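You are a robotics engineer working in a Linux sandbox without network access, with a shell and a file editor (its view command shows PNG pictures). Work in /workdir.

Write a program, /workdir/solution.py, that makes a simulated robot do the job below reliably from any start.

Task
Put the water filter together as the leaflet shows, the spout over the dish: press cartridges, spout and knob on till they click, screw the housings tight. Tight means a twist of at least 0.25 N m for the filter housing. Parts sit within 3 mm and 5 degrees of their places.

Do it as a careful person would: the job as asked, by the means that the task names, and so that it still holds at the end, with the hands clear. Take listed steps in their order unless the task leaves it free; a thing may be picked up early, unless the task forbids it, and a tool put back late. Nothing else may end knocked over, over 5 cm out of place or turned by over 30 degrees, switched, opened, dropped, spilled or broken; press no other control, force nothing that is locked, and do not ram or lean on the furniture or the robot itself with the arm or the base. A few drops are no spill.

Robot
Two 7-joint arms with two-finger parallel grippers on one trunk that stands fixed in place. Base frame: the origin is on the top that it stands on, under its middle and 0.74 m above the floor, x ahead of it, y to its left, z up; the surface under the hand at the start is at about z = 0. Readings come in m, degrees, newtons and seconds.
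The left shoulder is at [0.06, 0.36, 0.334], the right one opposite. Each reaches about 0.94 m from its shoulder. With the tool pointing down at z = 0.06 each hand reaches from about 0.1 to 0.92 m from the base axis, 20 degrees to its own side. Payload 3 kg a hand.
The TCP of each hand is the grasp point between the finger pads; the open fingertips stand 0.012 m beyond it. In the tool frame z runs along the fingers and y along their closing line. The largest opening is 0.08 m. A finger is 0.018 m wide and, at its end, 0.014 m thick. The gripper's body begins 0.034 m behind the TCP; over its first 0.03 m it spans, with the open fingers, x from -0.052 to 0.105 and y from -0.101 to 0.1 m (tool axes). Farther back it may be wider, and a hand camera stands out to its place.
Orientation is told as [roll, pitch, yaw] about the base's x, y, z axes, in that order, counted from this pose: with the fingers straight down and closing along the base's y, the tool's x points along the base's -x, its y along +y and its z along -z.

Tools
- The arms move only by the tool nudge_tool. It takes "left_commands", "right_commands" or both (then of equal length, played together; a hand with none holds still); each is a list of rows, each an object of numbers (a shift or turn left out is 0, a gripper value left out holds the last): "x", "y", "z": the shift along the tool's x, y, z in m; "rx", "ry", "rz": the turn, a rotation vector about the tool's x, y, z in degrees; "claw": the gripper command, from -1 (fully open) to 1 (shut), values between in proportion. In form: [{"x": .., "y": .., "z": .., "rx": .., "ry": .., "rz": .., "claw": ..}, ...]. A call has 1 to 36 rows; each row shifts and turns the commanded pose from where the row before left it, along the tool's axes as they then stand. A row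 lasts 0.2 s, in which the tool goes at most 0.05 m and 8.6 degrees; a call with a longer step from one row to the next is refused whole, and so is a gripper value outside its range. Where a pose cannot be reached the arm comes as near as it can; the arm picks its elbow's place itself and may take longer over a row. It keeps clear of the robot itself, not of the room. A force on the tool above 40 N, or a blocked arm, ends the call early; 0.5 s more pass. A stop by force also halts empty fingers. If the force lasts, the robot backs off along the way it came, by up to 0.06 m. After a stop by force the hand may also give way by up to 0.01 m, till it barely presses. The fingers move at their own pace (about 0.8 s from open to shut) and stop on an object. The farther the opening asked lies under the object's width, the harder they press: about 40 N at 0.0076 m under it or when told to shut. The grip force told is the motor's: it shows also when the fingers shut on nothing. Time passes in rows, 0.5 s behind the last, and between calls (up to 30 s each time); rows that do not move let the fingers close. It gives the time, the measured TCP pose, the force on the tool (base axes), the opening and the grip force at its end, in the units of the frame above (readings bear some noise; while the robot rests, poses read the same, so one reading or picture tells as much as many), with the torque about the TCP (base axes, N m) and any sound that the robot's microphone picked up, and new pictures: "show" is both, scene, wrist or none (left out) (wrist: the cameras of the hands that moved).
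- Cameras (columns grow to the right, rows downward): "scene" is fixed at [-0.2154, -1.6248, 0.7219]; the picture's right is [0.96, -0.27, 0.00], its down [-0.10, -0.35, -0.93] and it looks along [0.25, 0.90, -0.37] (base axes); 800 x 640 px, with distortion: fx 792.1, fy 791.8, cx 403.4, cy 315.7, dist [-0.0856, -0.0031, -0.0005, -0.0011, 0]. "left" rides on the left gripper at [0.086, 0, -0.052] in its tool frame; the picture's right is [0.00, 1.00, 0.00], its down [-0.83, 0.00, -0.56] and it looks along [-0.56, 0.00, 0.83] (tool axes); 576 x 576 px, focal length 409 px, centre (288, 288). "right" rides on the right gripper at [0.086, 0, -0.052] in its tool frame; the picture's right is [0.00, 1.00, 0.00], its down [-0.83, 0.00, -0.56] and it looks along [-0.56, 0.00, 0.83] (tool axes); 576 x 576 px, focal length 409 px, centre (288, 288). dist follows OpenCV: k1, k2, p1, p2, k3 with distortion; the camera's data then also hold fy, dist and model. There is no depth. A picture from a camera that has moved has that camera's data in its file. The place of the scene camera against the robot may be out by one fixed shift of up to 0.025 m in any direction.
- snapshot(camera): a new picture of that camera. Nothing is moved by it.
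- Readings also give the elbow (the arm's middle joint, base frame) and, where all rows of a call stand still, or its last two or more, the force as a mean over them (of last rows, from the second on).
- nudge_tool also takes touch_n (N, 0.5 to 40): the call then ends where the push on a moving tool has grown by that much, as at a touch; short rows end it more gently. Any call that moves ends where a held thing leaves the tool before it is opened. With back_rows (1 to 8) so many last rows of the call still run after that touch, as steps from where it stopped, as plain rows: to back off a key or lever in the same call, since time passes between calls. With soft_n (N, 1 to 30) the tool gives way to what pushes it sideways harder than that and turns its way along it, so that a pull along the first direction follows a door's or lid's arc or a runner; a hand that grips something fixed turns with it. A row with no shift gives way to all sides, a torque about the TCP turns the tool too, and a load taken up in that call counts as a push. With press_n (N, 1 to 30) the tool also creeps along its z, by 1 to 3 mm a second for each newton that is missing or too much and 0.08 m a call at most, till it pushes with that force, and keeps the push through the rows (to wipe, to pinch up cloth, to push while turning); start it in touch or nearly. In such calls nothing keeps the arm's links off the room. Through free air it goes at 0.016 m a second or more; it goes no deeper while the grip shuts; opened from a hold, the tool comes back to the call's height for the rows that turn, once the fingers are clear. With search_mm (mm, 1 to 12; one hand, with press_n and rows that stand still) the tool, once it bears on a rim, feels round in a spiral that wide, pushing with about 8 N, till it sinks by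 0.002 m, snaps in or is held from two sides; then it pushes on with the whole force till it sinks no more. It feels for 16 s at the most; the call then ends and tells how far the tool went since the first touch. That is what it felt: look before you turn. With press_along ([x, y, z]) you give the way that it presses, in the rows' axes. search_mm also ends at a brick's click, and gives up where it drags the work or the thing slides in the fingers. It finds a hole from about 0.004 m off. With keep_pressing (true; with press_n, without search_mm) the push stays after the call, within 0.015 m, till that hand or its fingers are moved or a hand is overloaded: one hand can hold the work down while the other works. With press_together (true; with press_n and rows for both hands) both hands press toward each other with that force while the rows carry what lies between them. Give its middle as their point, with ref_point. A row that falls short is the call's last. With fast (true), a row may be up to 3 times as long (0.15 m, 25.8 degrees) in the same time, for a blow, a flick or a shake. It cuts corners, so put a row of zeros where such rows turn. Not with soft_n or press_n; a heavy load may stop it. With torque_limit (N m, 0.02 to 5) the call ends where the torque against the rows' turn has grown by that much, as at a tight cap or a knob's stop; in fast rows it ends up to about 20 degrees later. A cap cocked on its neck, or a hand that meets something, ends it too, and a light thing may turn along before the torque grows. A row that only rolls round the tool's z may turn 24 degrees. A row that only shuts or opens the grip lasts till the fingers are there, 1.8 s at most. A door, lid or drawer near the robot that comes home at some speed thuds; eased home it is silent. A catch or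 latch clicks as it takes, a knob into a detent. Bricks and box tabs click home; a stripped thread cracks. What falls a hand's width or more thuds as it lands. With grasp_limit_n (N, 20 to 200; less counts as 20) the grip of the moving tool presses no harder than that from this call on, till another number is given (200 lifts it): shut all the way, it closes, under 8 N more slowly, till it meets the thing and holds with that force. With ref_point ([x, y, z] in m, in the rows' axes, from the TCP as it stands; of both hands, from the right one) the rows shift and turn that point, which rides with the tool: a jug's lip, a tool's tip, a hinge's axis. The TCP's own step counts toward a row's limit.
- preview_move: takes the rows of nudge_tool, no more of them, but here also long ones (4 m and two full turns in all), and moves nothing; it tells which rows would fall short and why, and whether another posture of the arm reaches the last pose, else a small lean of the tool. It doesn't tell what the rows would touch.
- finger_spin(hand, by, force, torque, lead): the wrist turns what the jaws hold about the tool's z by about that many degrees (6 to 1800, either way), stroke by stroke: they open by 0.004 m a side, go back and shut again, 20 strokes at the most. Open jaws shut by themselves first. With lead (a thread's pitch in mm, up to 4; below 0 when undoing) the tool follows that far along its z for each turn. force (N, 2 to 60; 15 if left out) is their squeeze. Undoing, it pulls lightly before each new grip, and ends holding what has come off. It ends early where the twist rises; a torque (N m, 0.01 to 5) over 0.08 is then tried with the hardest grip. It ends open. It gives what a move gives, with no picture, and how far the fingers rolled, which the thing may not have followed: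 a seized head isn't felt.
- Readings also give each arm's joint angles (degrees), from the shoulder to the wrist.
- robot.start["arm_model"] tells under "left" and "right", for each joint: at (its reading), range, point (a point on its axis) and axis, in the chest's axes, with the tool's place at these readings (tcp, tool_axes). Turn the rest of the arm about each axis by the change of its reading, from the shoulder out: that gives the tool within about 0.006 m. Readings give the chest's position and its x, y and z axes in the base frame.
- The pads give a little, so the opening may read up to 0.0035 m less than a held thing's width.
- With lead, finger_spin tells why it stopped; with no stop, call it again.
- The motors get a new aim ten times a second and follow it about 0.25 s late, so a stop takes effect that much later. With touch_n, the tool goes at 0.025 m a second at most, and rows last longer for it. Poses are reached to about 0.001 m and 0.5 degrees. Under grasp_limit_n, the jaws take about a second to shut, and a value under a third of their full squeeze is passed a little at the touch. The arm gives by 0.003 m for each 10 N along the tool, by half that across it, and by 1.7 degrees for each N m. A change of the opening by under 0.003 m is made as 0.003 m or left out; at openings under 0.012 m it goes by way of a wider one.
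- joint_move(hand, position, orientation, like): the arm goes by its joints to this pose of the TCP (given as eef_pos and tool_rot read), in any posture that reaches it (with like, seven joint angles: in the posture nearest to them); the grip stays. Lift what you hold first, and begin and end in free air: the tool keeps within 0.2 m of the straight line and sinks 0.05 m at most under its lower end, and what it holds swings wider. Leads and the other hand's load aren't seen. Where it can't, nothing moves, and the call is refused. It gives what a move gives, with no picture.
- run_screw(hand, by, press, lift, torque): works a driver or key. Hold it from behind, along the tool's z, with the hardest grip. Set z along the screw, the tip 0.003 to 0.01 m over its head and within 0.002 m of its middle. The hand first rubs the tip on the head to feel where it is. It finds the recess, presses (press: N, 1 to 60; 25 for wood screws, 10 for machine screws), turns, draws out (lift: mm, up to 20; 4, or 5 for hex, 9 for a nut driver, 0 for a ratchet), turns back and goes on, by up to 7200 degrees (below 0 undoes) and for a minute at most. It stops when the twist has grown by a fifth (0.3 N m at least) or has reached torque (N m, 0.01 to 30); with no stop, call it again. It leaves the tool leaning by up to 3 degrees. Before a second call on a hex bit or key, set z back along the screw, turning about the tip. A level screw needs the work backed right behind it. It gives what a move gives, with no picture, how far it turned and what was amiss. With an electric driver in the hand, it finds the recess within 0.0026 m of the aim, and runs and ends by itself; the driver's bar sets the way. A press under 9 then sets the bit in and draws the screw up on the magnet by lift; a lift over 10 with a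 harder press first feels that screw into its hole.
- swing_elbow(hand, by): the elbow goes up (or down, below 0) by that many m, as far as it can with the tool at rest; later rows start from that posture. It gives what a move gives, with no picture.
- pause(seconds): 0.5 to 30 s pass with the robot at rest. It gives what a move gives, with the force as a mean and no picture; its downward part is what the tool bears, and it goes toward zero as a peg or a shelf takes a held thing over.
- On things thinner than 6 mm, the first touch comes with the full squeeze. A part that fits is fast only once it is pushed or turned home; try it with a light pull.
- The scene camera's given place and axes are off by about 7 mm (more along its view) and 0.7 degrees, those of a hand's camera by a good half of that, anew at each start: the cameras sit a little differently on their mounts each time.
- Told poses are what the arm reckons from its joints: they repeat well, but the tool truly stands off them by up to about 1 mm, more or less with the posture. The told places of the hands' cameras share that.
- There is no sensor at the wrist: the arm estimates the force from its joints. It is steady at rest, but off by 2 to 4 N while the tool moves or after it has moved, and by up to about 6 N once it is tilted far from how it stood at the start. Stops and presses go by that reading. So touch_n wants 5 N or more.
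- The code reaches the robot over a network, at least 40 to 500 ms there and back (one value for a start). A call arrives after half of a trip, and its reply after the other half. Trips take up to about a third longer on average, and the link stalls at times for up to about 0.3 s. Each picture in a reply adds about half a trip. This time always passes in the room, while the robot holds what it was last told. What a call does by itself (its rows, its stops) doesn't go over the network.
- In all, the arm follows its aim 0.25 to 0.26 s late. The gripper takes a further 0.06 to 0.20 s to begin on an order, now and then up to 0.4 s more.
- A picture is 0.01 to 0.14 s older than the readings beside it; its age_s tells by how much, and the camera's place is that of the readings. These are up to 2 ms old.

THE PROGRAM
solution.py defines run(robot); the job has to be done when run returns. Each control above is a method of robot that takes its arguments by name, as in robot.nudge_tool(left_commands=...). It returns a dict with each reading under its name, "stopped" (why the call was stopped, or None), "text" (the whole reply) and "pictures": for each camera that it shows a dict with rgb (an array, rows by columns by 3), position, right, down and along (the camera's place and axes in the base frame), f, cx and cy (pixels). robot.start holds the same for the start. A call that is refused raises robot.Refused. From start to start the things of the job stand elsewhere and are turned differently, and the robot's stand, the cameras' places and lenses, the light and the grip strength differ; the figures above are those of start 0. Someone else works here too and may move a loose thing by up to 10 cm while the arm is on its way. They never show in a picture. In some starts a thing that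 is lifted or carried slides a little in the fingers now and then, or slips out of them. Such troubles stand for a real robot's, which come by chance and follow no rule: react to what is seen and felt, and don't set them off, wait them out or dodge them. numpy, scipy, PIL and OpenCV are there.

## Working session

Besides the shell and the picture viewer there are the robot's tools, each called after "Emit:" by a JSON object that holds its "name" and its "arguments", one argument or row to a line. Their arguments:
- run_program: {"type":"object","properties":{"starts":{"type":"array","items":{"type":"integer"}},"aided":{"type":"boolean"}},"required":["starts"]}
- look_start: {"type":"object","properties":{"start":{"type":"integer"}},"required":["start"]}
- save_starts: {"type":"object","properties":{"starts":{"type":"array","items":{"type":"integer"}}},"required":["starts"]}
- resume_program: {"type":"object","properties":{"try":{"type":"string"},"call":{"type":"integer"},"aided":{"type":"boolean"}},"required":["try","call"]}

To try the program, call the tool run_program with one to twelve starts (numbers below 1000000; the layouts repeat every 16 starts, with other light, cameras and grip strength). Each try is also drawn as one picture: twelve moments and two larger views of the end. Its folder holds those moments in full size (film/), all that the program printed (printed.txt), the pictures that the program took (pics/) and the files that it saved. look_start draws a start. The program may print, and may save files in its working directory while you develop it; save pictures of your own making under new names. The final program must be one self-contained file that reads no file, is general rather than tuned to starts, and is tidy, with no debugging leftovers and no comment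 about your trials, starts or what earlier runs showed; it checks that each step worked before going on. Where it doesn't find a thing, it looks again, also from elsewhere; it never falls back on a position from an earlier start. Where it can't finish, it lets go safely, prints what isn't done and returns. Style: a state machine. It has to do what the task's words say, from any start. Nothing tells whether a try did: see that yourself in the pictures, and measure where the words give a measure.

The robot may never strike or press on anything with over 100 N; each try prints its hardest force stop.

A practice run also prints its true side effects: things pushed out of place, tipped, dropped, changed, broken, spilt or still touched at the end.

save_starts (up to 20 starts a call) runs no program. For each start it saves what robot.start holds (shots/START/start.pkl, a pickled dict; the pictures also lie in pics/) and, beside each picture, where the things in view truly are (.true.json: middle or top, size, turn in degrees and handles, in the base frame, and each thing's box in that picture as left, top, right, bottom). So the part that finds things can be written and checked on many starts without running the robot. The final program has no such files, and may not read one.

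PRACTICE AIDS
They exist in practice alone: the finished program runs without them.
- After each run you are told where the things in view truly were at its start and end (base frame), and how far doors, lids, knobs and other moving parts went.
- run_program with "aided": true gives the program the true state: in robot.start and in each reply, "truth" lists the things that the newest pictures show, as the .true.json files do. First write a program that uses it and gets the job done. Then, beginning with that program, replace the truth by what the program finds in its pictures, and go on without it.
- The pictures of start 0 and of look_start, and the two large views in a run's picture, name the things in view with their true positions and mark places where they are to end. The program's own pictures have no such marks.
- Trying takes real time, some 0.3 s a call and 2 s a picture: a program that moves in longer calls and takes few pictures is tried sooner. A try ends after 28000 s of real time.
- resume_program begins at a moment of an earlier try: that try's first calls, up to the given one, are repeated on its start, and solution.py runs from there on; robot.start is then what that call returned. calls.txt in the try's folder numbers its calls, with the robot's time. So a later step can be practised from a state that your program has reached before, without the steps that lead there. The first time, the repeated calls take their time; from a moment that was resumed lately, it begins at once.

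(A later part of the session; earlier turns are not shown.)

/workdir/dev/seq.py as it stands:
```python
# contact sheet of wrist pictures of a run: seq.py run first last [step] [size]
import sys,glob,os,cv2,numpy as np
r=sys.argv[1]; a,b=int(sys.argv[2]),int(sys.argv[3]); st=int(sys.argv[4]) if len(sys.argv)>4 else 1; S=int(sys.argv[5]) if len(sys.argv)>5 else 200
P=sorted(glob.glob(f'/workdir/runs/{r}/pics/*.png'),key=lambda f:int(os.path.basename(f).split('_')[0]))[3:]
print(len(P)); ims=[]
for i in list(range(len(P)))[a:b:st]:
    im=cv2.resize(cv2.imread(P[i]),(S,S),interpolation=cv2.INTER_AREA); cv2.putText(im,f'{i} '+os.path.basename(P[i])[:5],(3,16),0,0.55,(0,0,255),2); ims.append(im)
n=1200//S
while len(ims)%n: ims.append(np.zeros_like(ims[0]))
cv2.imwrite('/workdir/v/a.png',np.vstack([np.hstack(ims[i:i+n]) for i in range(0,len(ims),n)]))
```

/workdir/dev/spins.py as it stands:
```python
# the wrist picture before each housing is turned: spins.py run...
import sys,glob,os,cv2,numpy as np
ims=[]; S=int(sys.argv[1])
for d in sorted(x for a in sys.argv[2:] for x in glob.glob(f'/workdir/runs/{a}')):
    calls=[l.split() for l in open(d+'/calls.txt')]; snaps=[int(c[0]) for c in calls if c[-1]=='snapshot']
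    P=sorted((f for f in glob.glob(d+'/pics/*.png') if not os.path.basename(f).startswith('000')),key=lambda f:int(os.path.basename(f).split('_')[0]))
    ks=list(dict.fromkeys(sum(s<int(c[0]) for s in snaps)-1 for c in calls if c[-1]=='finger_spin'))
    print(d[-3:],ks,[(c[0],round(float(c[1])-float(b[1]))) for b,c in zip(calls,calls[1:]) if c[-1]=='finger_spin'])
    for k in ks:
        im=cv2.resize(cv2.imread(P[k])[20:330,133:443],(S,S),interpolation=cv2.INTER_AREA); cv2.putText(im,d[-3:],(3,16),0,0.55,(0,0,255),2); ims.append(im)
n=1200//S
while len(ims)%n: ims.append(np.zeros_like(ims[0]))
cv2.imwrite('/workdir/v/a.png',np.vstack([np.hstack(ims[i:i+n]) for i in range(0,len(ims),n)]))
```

Emit:
{"name": "run_program", "arguments": {
  "starts": [331,332,333,334,335,336,337,338,339,340,341,342]
}}

```text
start 331: the program ran to its end; ended at 1931 s after 864 calls; force stops 1, the hardest at 40 N; side effects: none; picture: runs/084_start331/film.png
truly, at the start (base frame, m): seal ring middle [0.248, 0.044, 0.004], turned -7.0 degrees; seal ring middle [0.182, -0.059, 0.004], turned -52.0 degrees; seal ring middle [0.306, -0.1, 0.004], turned 95.0 degrees; drip dish middle [0.306, -0.302, 0.01], turned -94.0 degrees; sediment cartridge middle [0.327, -0.006, 0.017], turned -86.0 degrees; filter housing middle [0.308, 0.165, 0.028], turned -172.0 degrees; carbon cartridge middle [0.512, 0.242, 0.017], turned -63.0 degrees; filter housing middle [0.329, 0.31, 0.028], turned -142.0 degrees; mineral cartridge middle [0.331, 0.079, 0.043], turned 179.0 degrees; filter housing middle [0.155, 0.129, 0.028], turned -106.0 degrees; spout middle [0.18, -0.17, 0.009], turned -154.0 degrees; tap knob middle [0.524, -0.107, 0.013], turned 123.0 degrees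; leaflet middle [0.663, -0.108, 0.133], turned -88.0 degrees; spout rest middle [0.4, -0.35, 0.014], turned -90.0 degrees
truly, at the end (base frame, m): seal ring middle [0.417, 0.07, 0.034], turned -7.0 degrees; seal ring middle [0.418, -0.015, 0.034], turned -52.0 degrees; seal ring middle [0.418, -0.1, 0.034], turned 87.0 degrees; drip dish middle [0.388, -0.173, 0.032], turned 10.0 degrees; filter housing middle [0.418, -0.1, 0.087], turned 176.0 degrees; filter housing middle [0.418, -0.015, 0.087], turned -32.0 degrees; filter housing middle [0.418, 0.07, 0.087], turned -99.0 degrees; spout middle [0.421, -0.169, 0.105], turned -97.0 degrees; tap knob middle [0.43, -0.228, 0.043], turned 1.0 degrees
Setback: the seal ring doesn't go onto its seat
Setback: stopped in row 8 (right hand): the held thing left the tool; the commanded pose is now the measured one
Setback: stopped in row 7 (left hand): the held thing left the tool; the commanded pose is now the measured one
Setback: stopped in row 24 (right hand): the held thing left the tool; the commanded pose is now the measured one
Setback: stopped in row 6 (right hand): the held thing left the tool; the commanded pose is now the measured one
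Setback: stopped in row 23 (left hand): the held thing left the tool; the commanded pose is now the measured one
Setback: stopped in row 6 (left hand): the held thing left the tool; the commanded pose is now the measured one

start 332: the program ran to its end; ended at 1314 s after 558 calls; force stops 0; side effects: none; picture: runs/084_start332/film.png
truly, at the start (base frame, m): seal ring middle [0.293, -0.167, 0.004], turned 147.0 degrees; seal ring middle [0.515, -0.125, 0.004], turned -162.0 degrees; seal ring middle [0.513, -0.265, 0.004], turned 6.0 degrees; drip dish middle [0.195, -0.278, 0.01], turned -122.0 degrees; sediment cartridge middle [0.228, 0.224, 0.017], turned -21.0 degrees; filter housing middle [0.587, 0.253, 0.028], turned -45.0 degrees; carbon cartridge middle [0.195, -0.033, 0.017], turned 178.0 degrees; filter housing middle [0.205, 0.297, 0.028], turned -91.0 degrees; mineral cartridge middle [0.291, 0.079, 0.017], turned 68.0 degrees; filter housing middle [0.405, 0.241, 0.028], turned -147.0 degrees; spout middle [0.49, -0.133, 0.075], turned 162.0 degrees; tap knob middle [0.188, -0.101, 0.013], turned 96.0 degrees; leaflet middle [0.669, -0.06, 0.133], turned -90.0 degrees; spout rest middle [0.4, -0.35, 0.014], turned -90.0 degrees
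truly, at the end (base frame, m): seal ring middle [0.418, -0.1, 0.034], turned -168.0 degrees; seal ring middle [0.418, 0.07, 0.034], turned -163.0 degrees; seal ring middle [0.419, -0.015, 0.034], turned 1.0 degrees; drip dish middle [0.388, -0.171, 0.032], turned 159.0 degrees; filter housing middle [0.418, -0.015, 0.087], turned 177.0 degrees; filter housing middle [0.418, -0.1, 0.087], turned 95.0 degrees; filter housing middle [0.418, 0.07, 0.087], turned 161.0 degrees; spout middle [0.421, -0.172, 0.105], turned -90.0 degrees; tap knob middle [0.43, -0.228, 0.043], turned 80.0 degrees
Setback: the green cartridge isn't where it was

start 333: the program ran to its end; ended at 1775 s after 671 calls; force stops 0; side effects: none; picture: runs/084_start333/film.png
truly, at the start (base frame, m): seal ring middle [0.507, 0.211, 0.004], turned -77.0 degrees; seal ring middle [0.153, 0.144, 0.004], turned -96.0 degrees; drip dish middle [0.2, -0.228, 0.01], turned -48.0 degrees; sediment cartridge middle [0.555, 0.42, 0.017], turned 142.0 degrees; filter housing middle [0.432, 0.523, 0.028], turned 95.0 degrees; carbon cartridge middle [0.387, 0.407, 0.017], turned -136.0 degrees; filter housing middle [0.268, 0.349, 0.028], turned 136.0 degrees; mineral cartridge middle [0.2, 0.471, 0.017], turned -137.0 degrees; filter housing middle [0.289, 0.215, 0.028], turned 82.0 degrees; spout middle [0.479, -0.229, 0.015], turned -124.0 degrees; tap knob middle [0.546, -0.135, 0.013], turned -99.0 degrees; leaflet middle [0.669, 0.14, 0.133], turned -90.0 degrees; spout rest middle [0.47, -0.179, 0.014], turned -90.0 degrees
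truly, at the end (base frame, m): seal ring middle [0.418, 0.271, 0.034], turned -106.0 degrees; seal ring middle [0.418, 0.185, 0.034], turned -118.0 degrees; seal ring middle [0.418, 0.099, 0.034], turned 76.0 degrees; drip dish middle [0.389, 0.027, 0.032], turned -92.0 degrees; filter housing middle [0.418, 0.185, 0.087], turned -107.0 degrees; filter housing middle [0.418, 0.1, 0.087], turned -150.0 degrees; filter housing middle [0.418, 0.27, 0.087], turned -141.0 degrees; spout middle [0.421, 0.028, 0.105], turned -91.0 degrees; tap knob middle [0.43, -0.028, 0.043], turned -146.0 degrees
Setback: the seal ring isn't where it was
Setback: stopped in row 5 (right hand): the held thing left the tool; the commanded pose is now the measured one
Setback: the seal ring doesn't go onto its seat
Setback: the seal ring isn't held as planned
Setback: stopped in row 10 (left hand): the held thing left the tool; the commanded pose is now the measured one

start 334: the program ran to its end; ended at 2493 s after 921 calls; force stops 1, the hardest at 40 N; side effects: none; picture: runs/084_start334/film.png
truly, at the start (base frame, m): seal ring middle [0.187, 0.276, 0.004], turned 7.0 degrees; seal ring middle [0.21, -0.338, 0.004], turned -98.0 degrees; seal ring middle [0.315, 0.009, 0.004], turned -175.0 degrees; drip dish middle [0.421, -0.495, 0.01], turned -106.0 degrees; sediment cartridge middle [0.382, 0.325, 0.017], turned 67.0 degrees; filter housing middle [0.185, -0.068, 0.028], turned 7.0 degrees; carbon cartridge middle [0.173, 0.039, 0.017], turned -134.0 degrees; filter housing middle [0.303, 0.196, 0.028], turned -27.0 degrees; mineral cartridge middle [0.324, 0.101, 0.017], turned 64.0 degrees; filter housing middle [0.52, 0.139, 0.028],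 turned 160.0 degrees; spout middle [0.179, -0.192, 0.009], turned 69.0 degrees; tap knob middle [0.274, -0.072, 0.013], turned 140.0 degrees; leaflet middle [0.586, -0.154, 0.133], turned -97.0 degrees; spout rest middle [0.4, -0.35, 0.014], turned -90.0 degrees
truly, at the end (base frame, m): seal ring middle [0.418, 0.071, 0.034], turned 8.0 degrees; seal ring middle [0.418, -0.1, 0.034], turned -96.0 degrees; seal ring middle [0.418, -0.016, 0.034], turned -177.0 degrees; drip dish middle [0.39, -0.171, 0.032], turned -132.0 degrees; filter housing middle [0.418, -0.1, 0.087], turned -144.0 degrees; filter housing middle [0.418, 0.07, 0.087], turned -14.0 degrees; filter housing middle [0.418, -0.015, 0.087], turned -59.0 degrees; spout middle [0.421, -0.172, 0.105], turned -90.0 degrees; tap knob middle [0.43, -0.228, 0.043], turned 35.0 degrees; tea basket middle [0.3, 0.85, 0.031], turned -90.0 degrees
Setback: the fingers met something
Setback: the way is out of reach
Setback: the way is out of reach
Setback: the white cartridge isn't where it was
Setback: stopped in row 8 (right hand): the held thing left the tool; the commanded pose is now the measured one
Setback: stopped in row 13 (left hand): the held thing left the tool; the commanded pose is now the measured one
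Setback: stopped in row 6 (right hand): the held thing left the tool; the commanded pose is now the measured one
Setback: the housing isn't where it was
Setback: stopped in row 9 (left hand): the held thing left the tool; the commanded pose is now the measured one

start 335: the program ran to its end; ended at 1252 s after 543 calls; force stops 0; side effects: none; picture: runs/084_start335/film.png
truly, at the start (base frame, m): seal ring middle [0.3, -0.075, 0.004], turned -16.0 degrees; seal ring middle [0.217, 0.167, 0.004], turned 130.0 degrees; seal ring middle [0.238, -0.329, 0.004], turned -137.0 degrees; drip dish middle [0.33, -0.47, 0.01], turned 25.0 degrees; sediment cartridge middle [0.299, 0.055, 0.017], turned -76.0 degrees; filter housing middle [0.304, 0.282, 0.028], turned -177.0 degrees; carbon cartridge middle [0.545, 0.37, 0.017], turned -66.0 degrees; mineral cartridge middle [0.162, 0.028, 0.017], turned -88.0 degrees; filter housing middle [0.428, 0.283, 0.028], turned 120.0 degrees; spout middle [0.313, -0.147, 0.015], turned -95.0 degrees; tap knob middle [0.504, -0.132, 0.013], turned 19.0 degrees; leaflet middle [0.655, -0.027, 0.133], turned -87.0 degrees; spout rest middle [0.4, -0.35, 0.014], turned -90.0 degrees
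truly, at the end (base frame, m): seal ring middle [0.418, -0.014, 0.034], turned -16.0 degrees; seal ring middle [0.418, 0.07, 0.034], turned 129.0 degrees; filter housing middle [0.418, -0.015, 0.087], turned -152.0 degrees; filter housing middle [0.418, -0.1, 0.087], turned -120.0 degrees; filter housing middle [0.418, 0.07, 0.087], turned -122.0 degrees; spout middle [0.421, -0.172, 0.105], turned -90.0 degrees; tap knob middle [0.43, -0.228, 0.043], turned -25.0 degrees

start 336: the program ran to its end; ended at 1650 s after 609 calls; force stops 2, the hardest at 40 N; side effects: none; picture: runs/084_start336/film.png
truly, at the start (base frame, m): seal ring middle [0.192, -0.5, 0.004], turned -36.0 degrees; seal ring middle [0.212, -0.297, 0.004], turned -8.0 degrees; drip dish middle [0.302, -0.499, 0.01], turned -41.0 degrees; sediment cartridge middle [0.461, 0.128, 0.017], turned -101.0 degrees; carbon cartridge middle [0.325, 0.126, 0.017], turned 12.0 degrees; filter housing middle [0.142, 0.055, 0.028], turned -158.0 degrees; mineral cartridge middle [0.327, 0.322, 0.017], turned 171.0 degrees; filter housing middle [0.504, 0.273, 0.028], turned -45.0 degrees; spout middle [0.419, -0.09, 0.075], turned -102.0 degrees; tap knob middle [0.267, -0.135, 0.013], turned 117.0 degrees; leaflet middle [0.619, -0.11, 0.133], turned -90.0 degrees; spout rest middle [0.35, -0.4, 0.014], turned -90.0 degrees
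truly, at the end (base frame, m): seal ring middle [0.367, -0.065, 0.034], turned 158.0 degrees; seal ring middle [0.369, 0.02, 0.034], turned -36.0 degrees; seal ring middle [0.369, -0.15, 0.034], turned 41.0 degrees; drip dish middle [0.339, -0.221, 0.032], turned -85.0 degrees; filter housing middle [0.368, -0.15, 0.087], turned -174.0 degrees; filter housing middle [0.368, 0.02, 0.087], turned -106.0 degrees; filter housing middle [0.368, -0.065, 0.087], turned 165.0 degrees; spout middle [0.371, -0.222, 0.105], turned -89.0 degrees; tap knob middle [0.38, -0.278, 0.043], turned -107.0 degrees; tea basket middle [0.25, 0.8, 0.031], turned -90.0 degrees

start 337: the program ran to its end; ended at 1259 s after 528 calls; force stops 1, the hardest at 40 N; side effects: none; picture: runs/084_start337/film.png
truly, at the start (base frame, m): seal ring middle [0.292, 0.124, 0.004], turned 83.0 degrees; seal ring middle [0.121, 0.112, 0.004], turned 1.0 degrees; seal ring middle [0.157, 0.012, 0.004], turned -34.0 degrees; drip dish middle [0.188, -0.243, 0.01], turned -17.0 degrees; sediment cartridge middle [0.362, 0.441, 0.017], turned -44.0 degrees; filter housing middle [0.54, 0.433, 0.028], turned 37.0 degrees; carbon cartridge middle [0.532, 0.186, 0.017], turned 49.0 degrees; filter housing middle [0.231, 0.337, 0.028], turned -122.0 degrees; mineral cartridge middle [0.513, 0.118, 0.017], turned -173.0 degrees; filter housing middle [0.407, 0.317, 0.028], turned 147.0 degrees; spout middle [0.441, -0.259, 0.016], turned 103.0 degrees; tap knob middle [0.274, 0.018, 0.013], turned 118.0 degrees; leaflet middle [0.669, 0.04, 0.133], turned -90.0 degrees; spout rest middle [0.342, -0.31, 0.014], turned -77.0 degrees
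truly, at the end (base frame, m): seal ring middle [0.417, 0.085, 0.034], turned 89.0 degrees; seal ring middle [0.419, 0.17, 0.034], turned -1.0 degrees; seal ring middle [0.418, -0.001, 0.034], turned -34.0 degrees; drip dish middle [0.389, -0.073, 0.032], turned -76.0 degrees; filter housing middle [0.418, 0.0, 0.087], turned -136.0 degrees; filter housing middle [0.418, 0.085, 0.087], turned -167.0 degrees; filter housing middle [0.418, 0.17, 0.087], turned -123.0 degrees; spout middle [0.421, -0.072, 0.105], turned -89.0 degrees; tap knob middle [0.43, -0.128, 0.043], turned 43.0 degrees
Setback: the seal ring isn't on its seat

start 338: the program ran to its end; ended at 1519 s after 642 calls; force stops 1, the hardest at 40 N; side effects: none; picture: runs/084_start338/film.png
truly, at the start (base frame, m): seal ring middle [0.295, 0.059, 0.004], turned -179.0 degrees; seal ring middle [0.207, 0.16, 0.004], turned -176.0 degrees; seal ring middle [0.285, -0.042, 0.004], turned 69.0 degrees; drip dish middle [0.227, -0.223, 0.01], turned 39.0 degrees; sediment cartridge middle [0.393, 0.419, 0.017], turned -68.0 degrees; filter housing middle [0.344, 0.264, 0.028], turned 43.0 degrees; carbon cartridge middle [0.492, 0.195, 0.017], turned 86.0 degrees; mineral cartridge middle [0.499, 0.04, 0.017], turned 158.0 degrees; filter housing middle [0.596, 0.344, 0.028], turned 89.0 degrees; spout middle [0.36, -0.396, 0.009], turned 144.0 degrees; tap knob middle [0.594, -0.237, 0.013], turned -81.0 degrees; spout rest middle [0.406, -0.293, 0.014], turned -91.0 degrees; leaflet middle [0.659, 0.042, 0.133], turned -88.0 degrees
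truly, at the end (base frame, m): seal ring middle [0.418, 0.085, 0.034], turned -176.0 degrees; seal ring middle [0.418, 0.171, 0.034], turned -70.0 degrees; seal ring middle [0.417, -0.001, 0.034], turned 67.0 degrees; drip dish middle [0.389, -0.071, 0.032], turned 56.0 degrees; filter housing middle [0.418, 0.0, 0.087], turned -120.0 degrees; filter housing middle [0.418, 0.085, 0.087], turned -122.0 degrees; filter housing middle [0.418, 0.17, 0.087], turned -125.0 degrees; spout middle [0.421, -0.072, 0.105], turned -89.0 degrees; tap knob middle [0.43, -0.128, 0.043], turned -21.0 degrees
Setback: stopped in row 14 (right hand): the held thing left the tool; the commanded pose is now the measured one

start 339: the program ran to its end; ended at 1356 s after 574 calls; force stops 0; side effects: none; picture: runs/084_start339/film.png
truly, at the start (base frame, m): seal ring middle [0.505, -0.182, 0.004], turned 110.0 degrees; seal ring middle [0.128, 0.105, 0.004], turned -111.0 degrees; seal ring middle [0.181, -0.096, 0.004], turned -127.0 degrees; drip dish middle [0.297, -0.396, 0.01], turned -145.0 degrees; sediment cartridge middle [0.161, -0.001, 0.017], turned -155.0 degrees; filter housing middle [0.34, 0.287, 0.028], turned 91.0 degrees; carbon cartridge middle [0.299, 0.125, 0.017], turned -32.0 degrees; filter housing middle [0.439, 0.203, 0.028], turned -131.0 degrees; mineral cartridge middle [0.31, -0.03, 0.017], turned -127.0 degrees; filter housing middle [0.217, 0.305, 0.028], turned 61.0 degrees; spout middle [0.301, -0.184, 0.009], turned 98.0 degrees; tap knob middle [0.103, -0.225, 0.013], turned -44.0 degrees; leaflet middle [0.674, -0.083, 0.133], turned -91.0 degrees; spout rest middle [0.4, -0.35, 0.014], turned -90.0 degrees
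truly, at the end (base frame, m): seal ring middle [0.418, -0.099, 0.034], turned 111.0 degrees; seal ring middle [0.417, 0.071, 0.034], turned -112.0 degrees; seal ring middle [0.418, -0.015, 0.034], turned -128.0 degrees; drip dish middle [0.39, -0.172, 0.032], turned 156.0 degrees; filter housing middle [0.418, -0.015, 0.087], turned -152.0 degrees; filter housing middle [0.418, 0.07, 0.087], turned 162.0 degrees; filter housing middle [0.418, -0.1, 0.087], turned -147.0 degrees; spout middle [0.421, -0.172, 0.105], turned -90.0 degrees; tap knob middle [0.43, -0.228, 0.043], turned -135.0 degrees

start 340: the program ran to its end; ended at 1803 s after 737 calls; force stops 1, the hardest at 40 N; side effects: none; picture: runs/084_start340/film.png
truly, at the start (base frame, m): seal ring middle [0.455, 0.068, 0.004], turned 106.0 degrees; seal ring middle [0.185, 0.001, 0.004], turned -14.0 degrees; seal ring middle [0.076, -0.098, 0.004], turned -83.0 degrees; drip dish middle [0.197, -0.262, 0.01], turned -144.0 degrees; sediment cartridge middle [0.055, 0.145, 0.017], turned 159.0 degrees; filter housing middle [0.509, 0.282, 0.028], turned -11.0 degrees; carbon cartridge middle [0.368, 0.273, 0.017], turned 86.0 degrees; filter housing middle [0.242, 0.378, 0.028], turned -42.0 degrees; mineral cartridge middle [0.215, 0.109, 0.017], turned -16.0 degrees; filter housing middle [0.254, 0.257, 0.028], turned 151.0 degrees; spout middle [0.071, -0.201, 0.009], turned -19.0 degrees; tap knob middle [0.259, -0.062, 0.013], turned 118.0 degrees; leaflet middle [0.621, -0.026, 0.133], turned -88.0 degrees; spout rest middle [0.35, -0.3, 0.014], turned -90.0 degrees
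truly, at the end (base frame, m): seal ring middle [0.368, 0.035, 0.034], turned 110.0 degrees; seal ring middle [0.367, -0.049, 0.034], turned -21.0 degrees; seal ring middle [0.368, 0.119, 0.034], turned -85.0 degrees; drip dish middle [0.34, -0.121, 0.032], turned 96.0 degrees; filter housing middle [0.368, 0.12, 0.087], turned -105.0 degrees; filter housing middle [0.368, -0.05, 0.087], turned -147.0 degrees; filter housing middle [0.368, 0.035, 0.087], turned 97.0 degrees; spout middle [0.371, -0.122, 0.105], turned -90.0 degrees; tap knob middle [0.38, -0.178, 0.043], turned -5.0 degrees
Setback: stopped in row 12 (right hand): the held thing left the tool; the commanded pose is now the measured one
Setback: the place isn't free
Setback: stopped in row 4 (right hand): the held thing left the tool; the commanded pose is now the measured one

start 341: the program ran to its end; ended at 1464 s after 598 calls; force stops 1, the hardest at 40 N; side effects: none; picture: runs/084_start341/film.png
truly, at the start (base frame, m): seal ring middle [0.498, 0.157, 0.004], turned -51.0 degrees; seal ring middle [0.293, 0.161, 0.004], turned -117.0 degrees; seal ring middle [0.175, 0.141, 0.004], turned -146.0 degrees; drip dish middle [0.137, -0.073, 0.01], turned -70.0 degrees; sediment cartridge middle [0.28, 0.314, 0.017], turned -104.0 degrees; filter housing middle [0.599, 0.479, 0.028], turned -50.0 degrees; carbon cartridge middle [0.375, 0.545, 0.017], turned -100.0 degrees; filter housing middle [0.214, 0.435, 0.028], turned 31.0 degrees; mineral cartridge middle [0.19, 0.316, 0.017], turned -125.0 degrees; filter housing middle [0.489, 0.37, 0.028], turned 6.0 degrees; spout middle [0.231, -0.092, 0.009], turned -104.0 degrees; tap knob middle [0.523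, 0.043, 0.013], turned 17.0 degrees; leaflet middle [0.669, 0.14, 0.133], turned -90.0 degrees; spout rest middle [0.4, -0.15, 0.014], turned -90.0 degrees
truly, at the end (base frame, m): seal ring middle [0.419, 0.186, 0.034], turned -48.0 degrees; seal ring middle [0.419, 0.1, 0.034], turned -116.0 degrees; seal ring middle [0.418, 0.27, 0.034], turned -148.0 degrees; drip dish middle [0.389, 0.029, 0.032], turned -40.0 degrees; filter housing middle [0.418, 0.185, 0.087], turned 83.0 degrees; filter housing middle [0.418, 0.1, 0.087], turned -146.0 degrees; filter housing middle [0.418, 0.27, 0.087], turned -139.0 degrees; spout middle [0.421, 0.028, 0.105], turned -90.0 degrees; tap knob middle [0.43, -0.028, 0.043], turned -149.0 degrees

start 342: the program ran to its end; ended at 1585 s after 644 calls; force stops 2, the hardest at 40 N; side effects: none; picture: runs/084_start342/film.png
truly, at the start (base frame, m): seal ring middle [0.323, -0.049, 0.004], turned 76.0 degrees; seal ring middle [0.514, 0.056, 0.004], turned -74.0 degrees; seal ring middle [0.313, -0.148, 0.004], turned -108.0 degrees; drip dish middle [0.208, -0.142, 0.01], turned 104.0 degrees; sediment cartridge middle [0.282, 0.064, 0.017], turned 86.0 degrees; carbon cartridge middle [0.307, 0.316, 0.017], turned -10.0 degrees; mineral cartridge middle [0.365, 0.202, 0.017], turned 17.0 degrees; filter housing middle [0.514, 0.202, 0.028], turned -5.0 degrees; spout middle [0.52, -0.15, 0.009], turned 99.0 degrees; tap knob middle [0.333, -0.26, 0.013], turned 35.0 degrees; leaflet middle [0.669, -0.06, 0.133], turned -90.0 degrees; spout rest middle [0.4, -0.35, 0.014], turned -90.0 degrees
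truly, at the end (base frame, m): seal ring middle [0.417, -0.015, 0.034], turned 72.0 degrees; seal ring middle [0.417, 0.07, 0.034], turned -74.0 degrees; seal ring middle [0.418, -0.1, 0.034], turned -104.0 degrees; drip dish middle [0.389, -0.173, 0.032], turned 131.0 degrees; filter housing middle [0.418, -0.1, 0.087], turned -166.0 degrees; filter housing middle [0.418, 0.07, 0.087], turned 128.0 degrees; filter housing middle [0.418, -0.015, 0.087], turned -20.0 degrees; spout middle [0.421, -0.172, 0.105], turned -90.0 degrees; tap knob middle [0.43, -0.228, 0.043], turned 147.0 degrees
Setback: the seal ring isn't in the fingers
Setback: stopped in row 18 (right hand): the held thing left the tool; the commanded pose is now the measured one
Setback: stopped in row 5 (right hand): the held thing left the tool; the commanded pose is now the measured one
```

```bash
cd /workdir; python3 dev/seq.py 084_start331 -18 999 1 200; cp v/a.png v/b.png; python3 dev/seq.py 084_start335 -6 999 1 200;  python3 - <<'P'
import cv2,numpy as np
cv2.imwrite('/workdir/v/a.png',np.vstack([cv2.imread('/workdir/v/b.png'),cv2.imread('/workdir/v/a.png')]))
P
tail -75 runs/084_start331/calls.txt | awk '{printf "%s@%s %s; ",$1,$2,substr($4,1,5)}'
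```

```text
158
89
790@1783.7 nudge; 791@1787.5 nudge; 792@1790.2 nudge; 793@1791.6 nudge; 794@1793.4 nudge; 795@1793.5 snaps; 796@1795.3 nudge; 797@1795.4 previ; 798@1803.2 nudge; 799@1806.0 nudge; 800@1806.0 previ; 801@1806.1 snaps; 802@1807.7 nudge; 803@1810.7 nudge; 804@1812.1 nudge; 805@1814.0 nudge; 806@1814.2 previ; 807@1821.5 nudge; 808@1821.6 snaps; 809@1822.9 nudge; 810@1824.2 nudge; 811@1828.6 nudge; 812@1830.8 nudge; 813@1831.6 nudge; 814@1833.8 nudge; 815@1834.5 nudge; 816@1836.6 nudge; 817@1838.3 nudge; 818@1838.4 snaps; 819@1840.1 nudge; 820@1841.3 nudge; 821@1842.5 nudge; 822@1842.7 previ; 823@1845.1 nudge; 824@1845.2 snaps; 825@1845.4 previ; 826@1851.6 nudge; 827@1851.7 snaps; 828@1854.4 nudge; 829@1854.4 previ; 830@1859.2 nudge; 831@1859.3 previ; 832@1859.4 snaps; 833@1860.6 nudge; 834@1863.6 nudge; 835@1865.0 nudge; 836@1867.0 nudge; 837@1867.3 previ; 838@1875.1 nudge; 839@1877.9 nudge; 840@1878.0 snaps; 841@1879.2 nudge; 842@1880.5 nudge; 843@1883.5 nudge; 844@1886.3 nudge; 845@1888.5 nudge; 846@1889.3 nudge; 847@1891.5 nudge; 848@1892.3 nudge; 849@1894.5 nudge; 850@1896.3 nudge; 851@1896.3 snaps; 852@1896.6 previ; 853@1902.2 nudge; 854@1902.3 snaps; 855@1902.6 previ; 856@1908.7 nudge; 857@1908.8 snaps; 858@1909.1 previ; 859@1916.9 nudge; 860@1917.9 nudge; 861@1918.0 snaps; 862@1919.3 previ; 863@1927.1 nudge; 864@1930.5 nudge; 
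```

View /workdir/v/a.png

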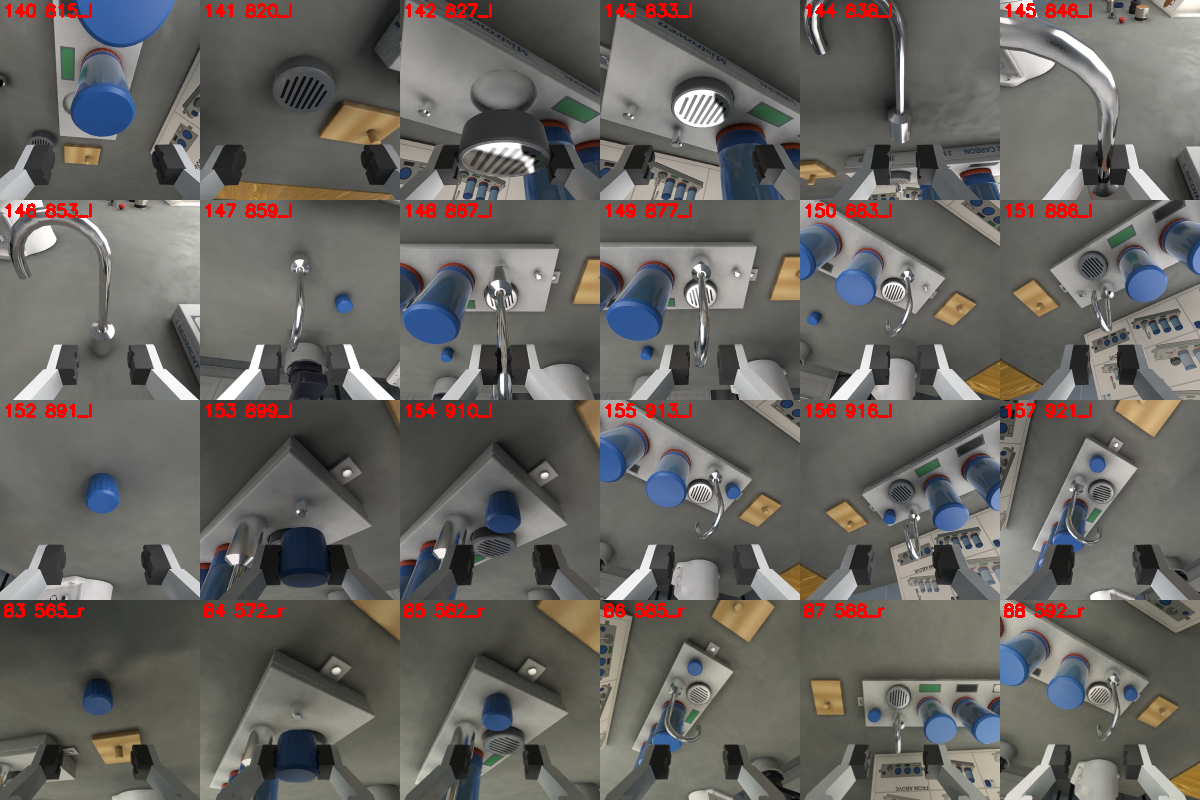

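```bash
cd /workdir && cat dev/pv.py | cut -c1-220; grep -n "^def calibrate" -A32 src/*.py | cut -c1-160 | sed 's/^src[^ ]*py-[0-9]*-//'; grep -n "^def other_hooks" -A8 src/*.py | sed 's/^src[^ ]*py-[0-9]*-//'; grep -n "^def fit(" -A42 src/*.py | sed 's/^src[^ ]*py-[0-9]*-//'
```

```text
# views from the pics/ of a run without hooks
import sys; sys.path.insert(0,'/workdir/dev')
from lib import *
import json
def pics(run): return sorted(int(os.path.basename(f)[:3]) if 0 else (int(os.path.basename(f).split('_')[0]),os.path.basename(f)[:-4].split('_')[1]) for f in glob.glob(f'/workdir/runs/{run}/pics/*.png') if not os.path.bas
def pview(run,n,hand,cams,width=0.08):
    f=f'/workdir/runs/{run}/pics/{n:03d}_{hand}'; p=json.load(open(f+'.json')); p['rgb']=cv2.imread(f+'.png')[...,::-1]
    told=make_pose(p['position'],Rotation.from_matrix(np.array([p['right'],p['down'],p['along']]).T).as_matrix())
    v=View(p,cams[hand],told@invert(Camera.MOUNT),width); v.n=n; return v
def surveyed(run):
    cams={'left':Camera(),'right':Camera()}; P=pics(run); views=[pview(run,n,h,cams) for n,h in P[:20]]
    W=World(); W.find_base(views[:14]); W.search_anew(views[:14]); W.read_labels(views[:14])
    W.base.put(calibrate(views,W.base.pose,W.solids(W.base))[0])
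    for t in W.things[1:]:
        if t.pose is not None: t.put(W.settle(t,t.pose,views)[0])
    return W,cams,P
src/50_finding.py:115:def calibrate(views, base, solids):
    """Fits the base's pose and the cameras' errors to the base's edges. Returns the pose and the share borne out."""
    cameras = list({view.camera: None for view in views})
    rough = not all(camera.calibrated for camera in cameras)
    freedom = np.array([0.1, 0.1, 1e-5, 1e-5, 1e-5, 0.3] + ([0.005] * 3 + [0.01] * 3) * len(cameras))
    motion, start = np.zeros(len(freedom)), base
    for k, camera in enumerate(cameras, 1):
        motion[6 * k:6 * k + 6] = [*origin(camera.error), *turn_between(np.eye(4), camera.error)]
    for reach in (40, 40, 12, 5, 3, 2, 2) if rough else (10, 6, 4, 3, 2, 2):
        matrix = np.diag(1 / freedom ** 2)
        pull, borne, total = -matrix @ motion, 0, 0
        blockers = solids + [solid.placed(base) for solid in BASE.solids]
        for view in views:
            slip = best_slip(view, BASE, base, reach) if reach > 10 else np.zeros(2)
            edges = find_edges(view, BASE, base, blockers, 4 if reach > 10 else reach, slip)
            if len(edges.points) < (110 if reach > 10 else 40):
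                continue
            k = cameras.index(view.camera) + 1
            rows = np.zeros((len(edges.points), len(motion)))
            rows[:, :6], rows[:, 6 * k:6 * k + 6] = edges.rows(base), -edges.rows(view.pose)
            weights = edges.weights(reach) / (4 if reach <= 10 else 100)
            matrix += rows.T @ (rows * weights[:, None])
            pull += rows.T @ (edges.offsets * weights)
            borne, total = borne + edges.borne().sum(), total + len(edges.points)
        motion += np.linalg.solve(matrix, pull)
        base = start @ small_motion(motion[:6])
        for k, camera in enumerate(cameras, 1):
            camera.error = small_motion(motion[6 * k:6 * k + 6])
    for camera in cameras:
        camera.calibrated = True
    return base, borne / max(total, 100)
src/55_world.py:66:def other_hooks(pose):
    """The poses that a spout with its stem in the same place may have as well."""
    flat = not differ(pose, laid_flat(SPOUT, pose), 0.002, 2) and not upright(pose)
    return list(pose @ turn(2, np.array([180]) if flat else np.arange(15, 360, 15)))


class Thing:
    """Its pose is None while it isn't known where it is; seat is set once it is fitted."""

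src/40_vision.py:196:def fit(shape, pose, views, solids, freedom, frame=None, search=0.006):
    """Moves the shape onto its edges in the views.

    Freedom tells how far it may shift (m) and turn (rad) along the axes of the frame.
    Returns the pose and the share of the outline in view that is borne out by edges.
    """
    frame = shift(*carry(pose, shape.middle[None])[0]) if frame is None else frame
    motion, stiffness = np.zeros(6), np.diag(1 / np.square(freedom))
    for share in (1, 0.7, 0.5, 0.3, 0.2, 0.1, 0.1):
        now = frame @ small_motion(motion) @ invert(frame) @ pose
        matrix, pull, borne, total = stiffness.copy(), -stiffness @ motion, 0, 0
        for view in views:
            scale = view.focal / length(origin(now) - origin(view.pose))
            reach = max(2.0, max(share * search, 1.5 * shape.tolerance) * scale)
            edges = find_edges(view, shape, now, solids, reach)
            rows, weights = edges.rows(frame), edges.weights(reach) / 4
            matrix += rows.T @ (rows * weights[:, None])
            pull += rows.T @ (edges.offsets * weights)
            borne += edges.borne(shape.tolerance * scale).sum()
            total += len(edges.points)
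        motion += np.linalg.solve(matrix, pull)
    return frame @ small_motion(motion) @ invert(frame) @ pose, borne / max(total, 20)
```

```bash
cd /workdir && python3 - <<'P'
import cv2,numpy as np
ims=[cv2.imread(f'runs/084_start331/pics/{n}_left.png') for n in (867,877,899,910)]
cv2.imwrite('v/b.png',np.vstack([np.hstack(ims[:2]),np.hstack(ims[2:])]))
P
```

```text
(no output)
```

View /workdir/v/b.png

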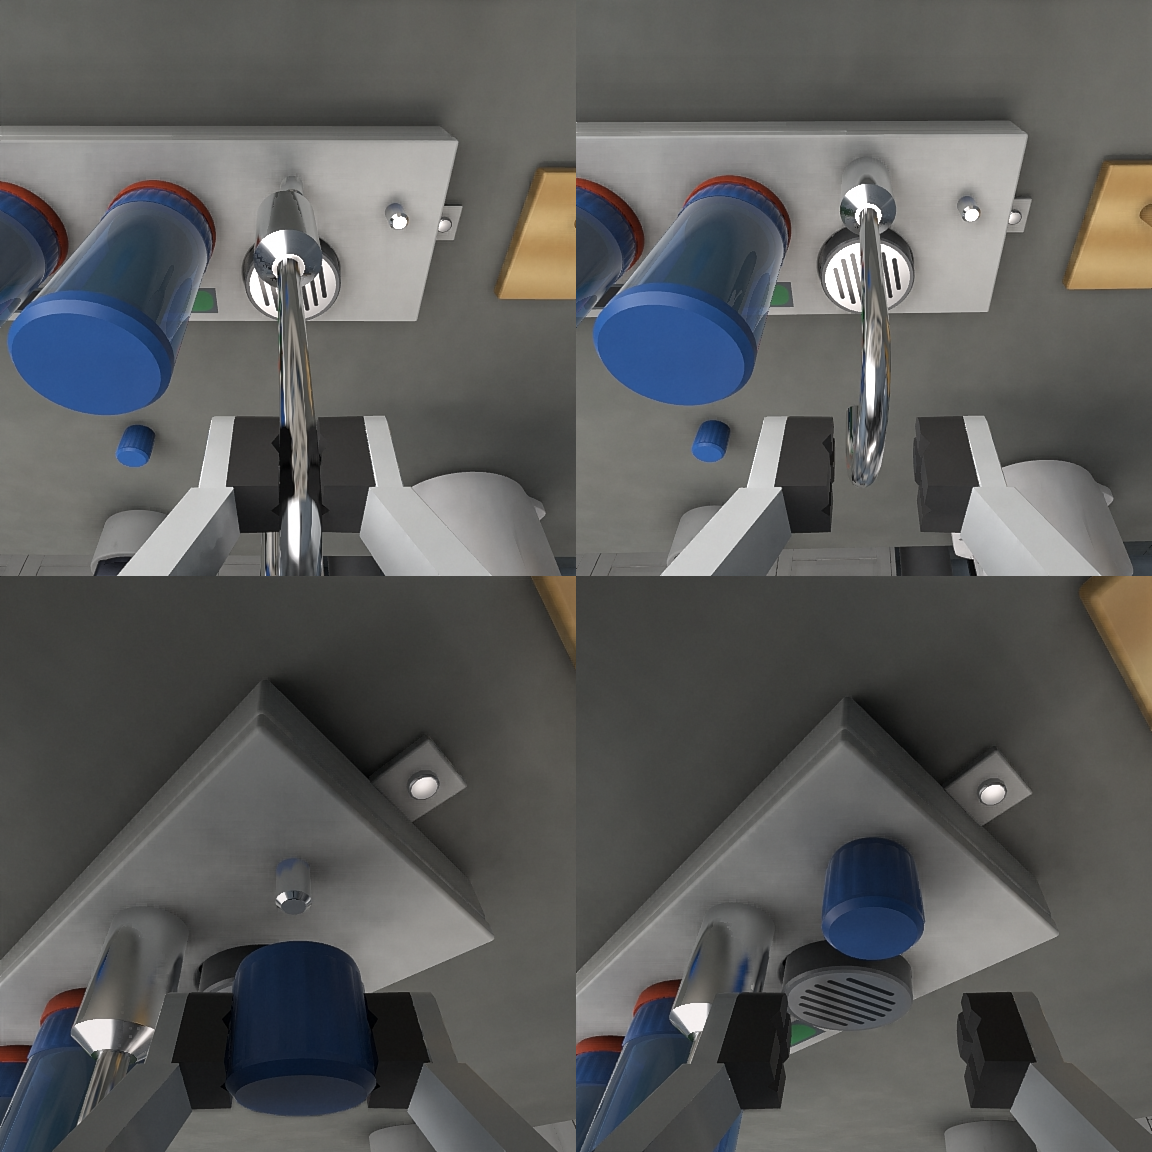

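```bash
cd /workdir && cmp solution.py keep/solution_084.py && echo same && wc -l solution.py && python3 dev/spins.py 150 '084_*' && ls -la v/a.png
```

```text
same
2745 solution.py
331 [96, 125, 139] [('554', 70), ('670', 60), ('754', 70)]
332 [62, 68, 77] [('355', 72), ('396', 61), ('461', 70)]
333 [86, 92, 98] [('490', 68), ('533', 69), ('571', 69)]
334 [122, 128, 134] [('662', 63), ('706', 63), ('748', 73)]
335 [60, 66, 72] [('362', 73), ('405', 72), ('445', 73)]
336 [66, 72, 81] [('414', 63), ('457', 74), ('518', 63)]
337 [58, 64, 70] [('341', 81), ('381', 70), ('419', 61)]
338 [76, 82, 88] [('448', 70), ('487', 74), ('528', 70)]
339 [57, 63, 72] [('325', 70), ('368', 70), ('441', 72)]
340 [69, 79, 93] [('405', 73), ('482', 71), ('583', 71)]
341 [65, 71, 77] [('398', 79), ('437', 1), ('438', 68), ('439', 21), ('484', 63)]
342 [79, 85, 91] [('443', 71), ('486', 71), ('528', 71)]
-rw-r--r-- 1 agent agent 1327083 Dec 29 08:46 v/a.png
```

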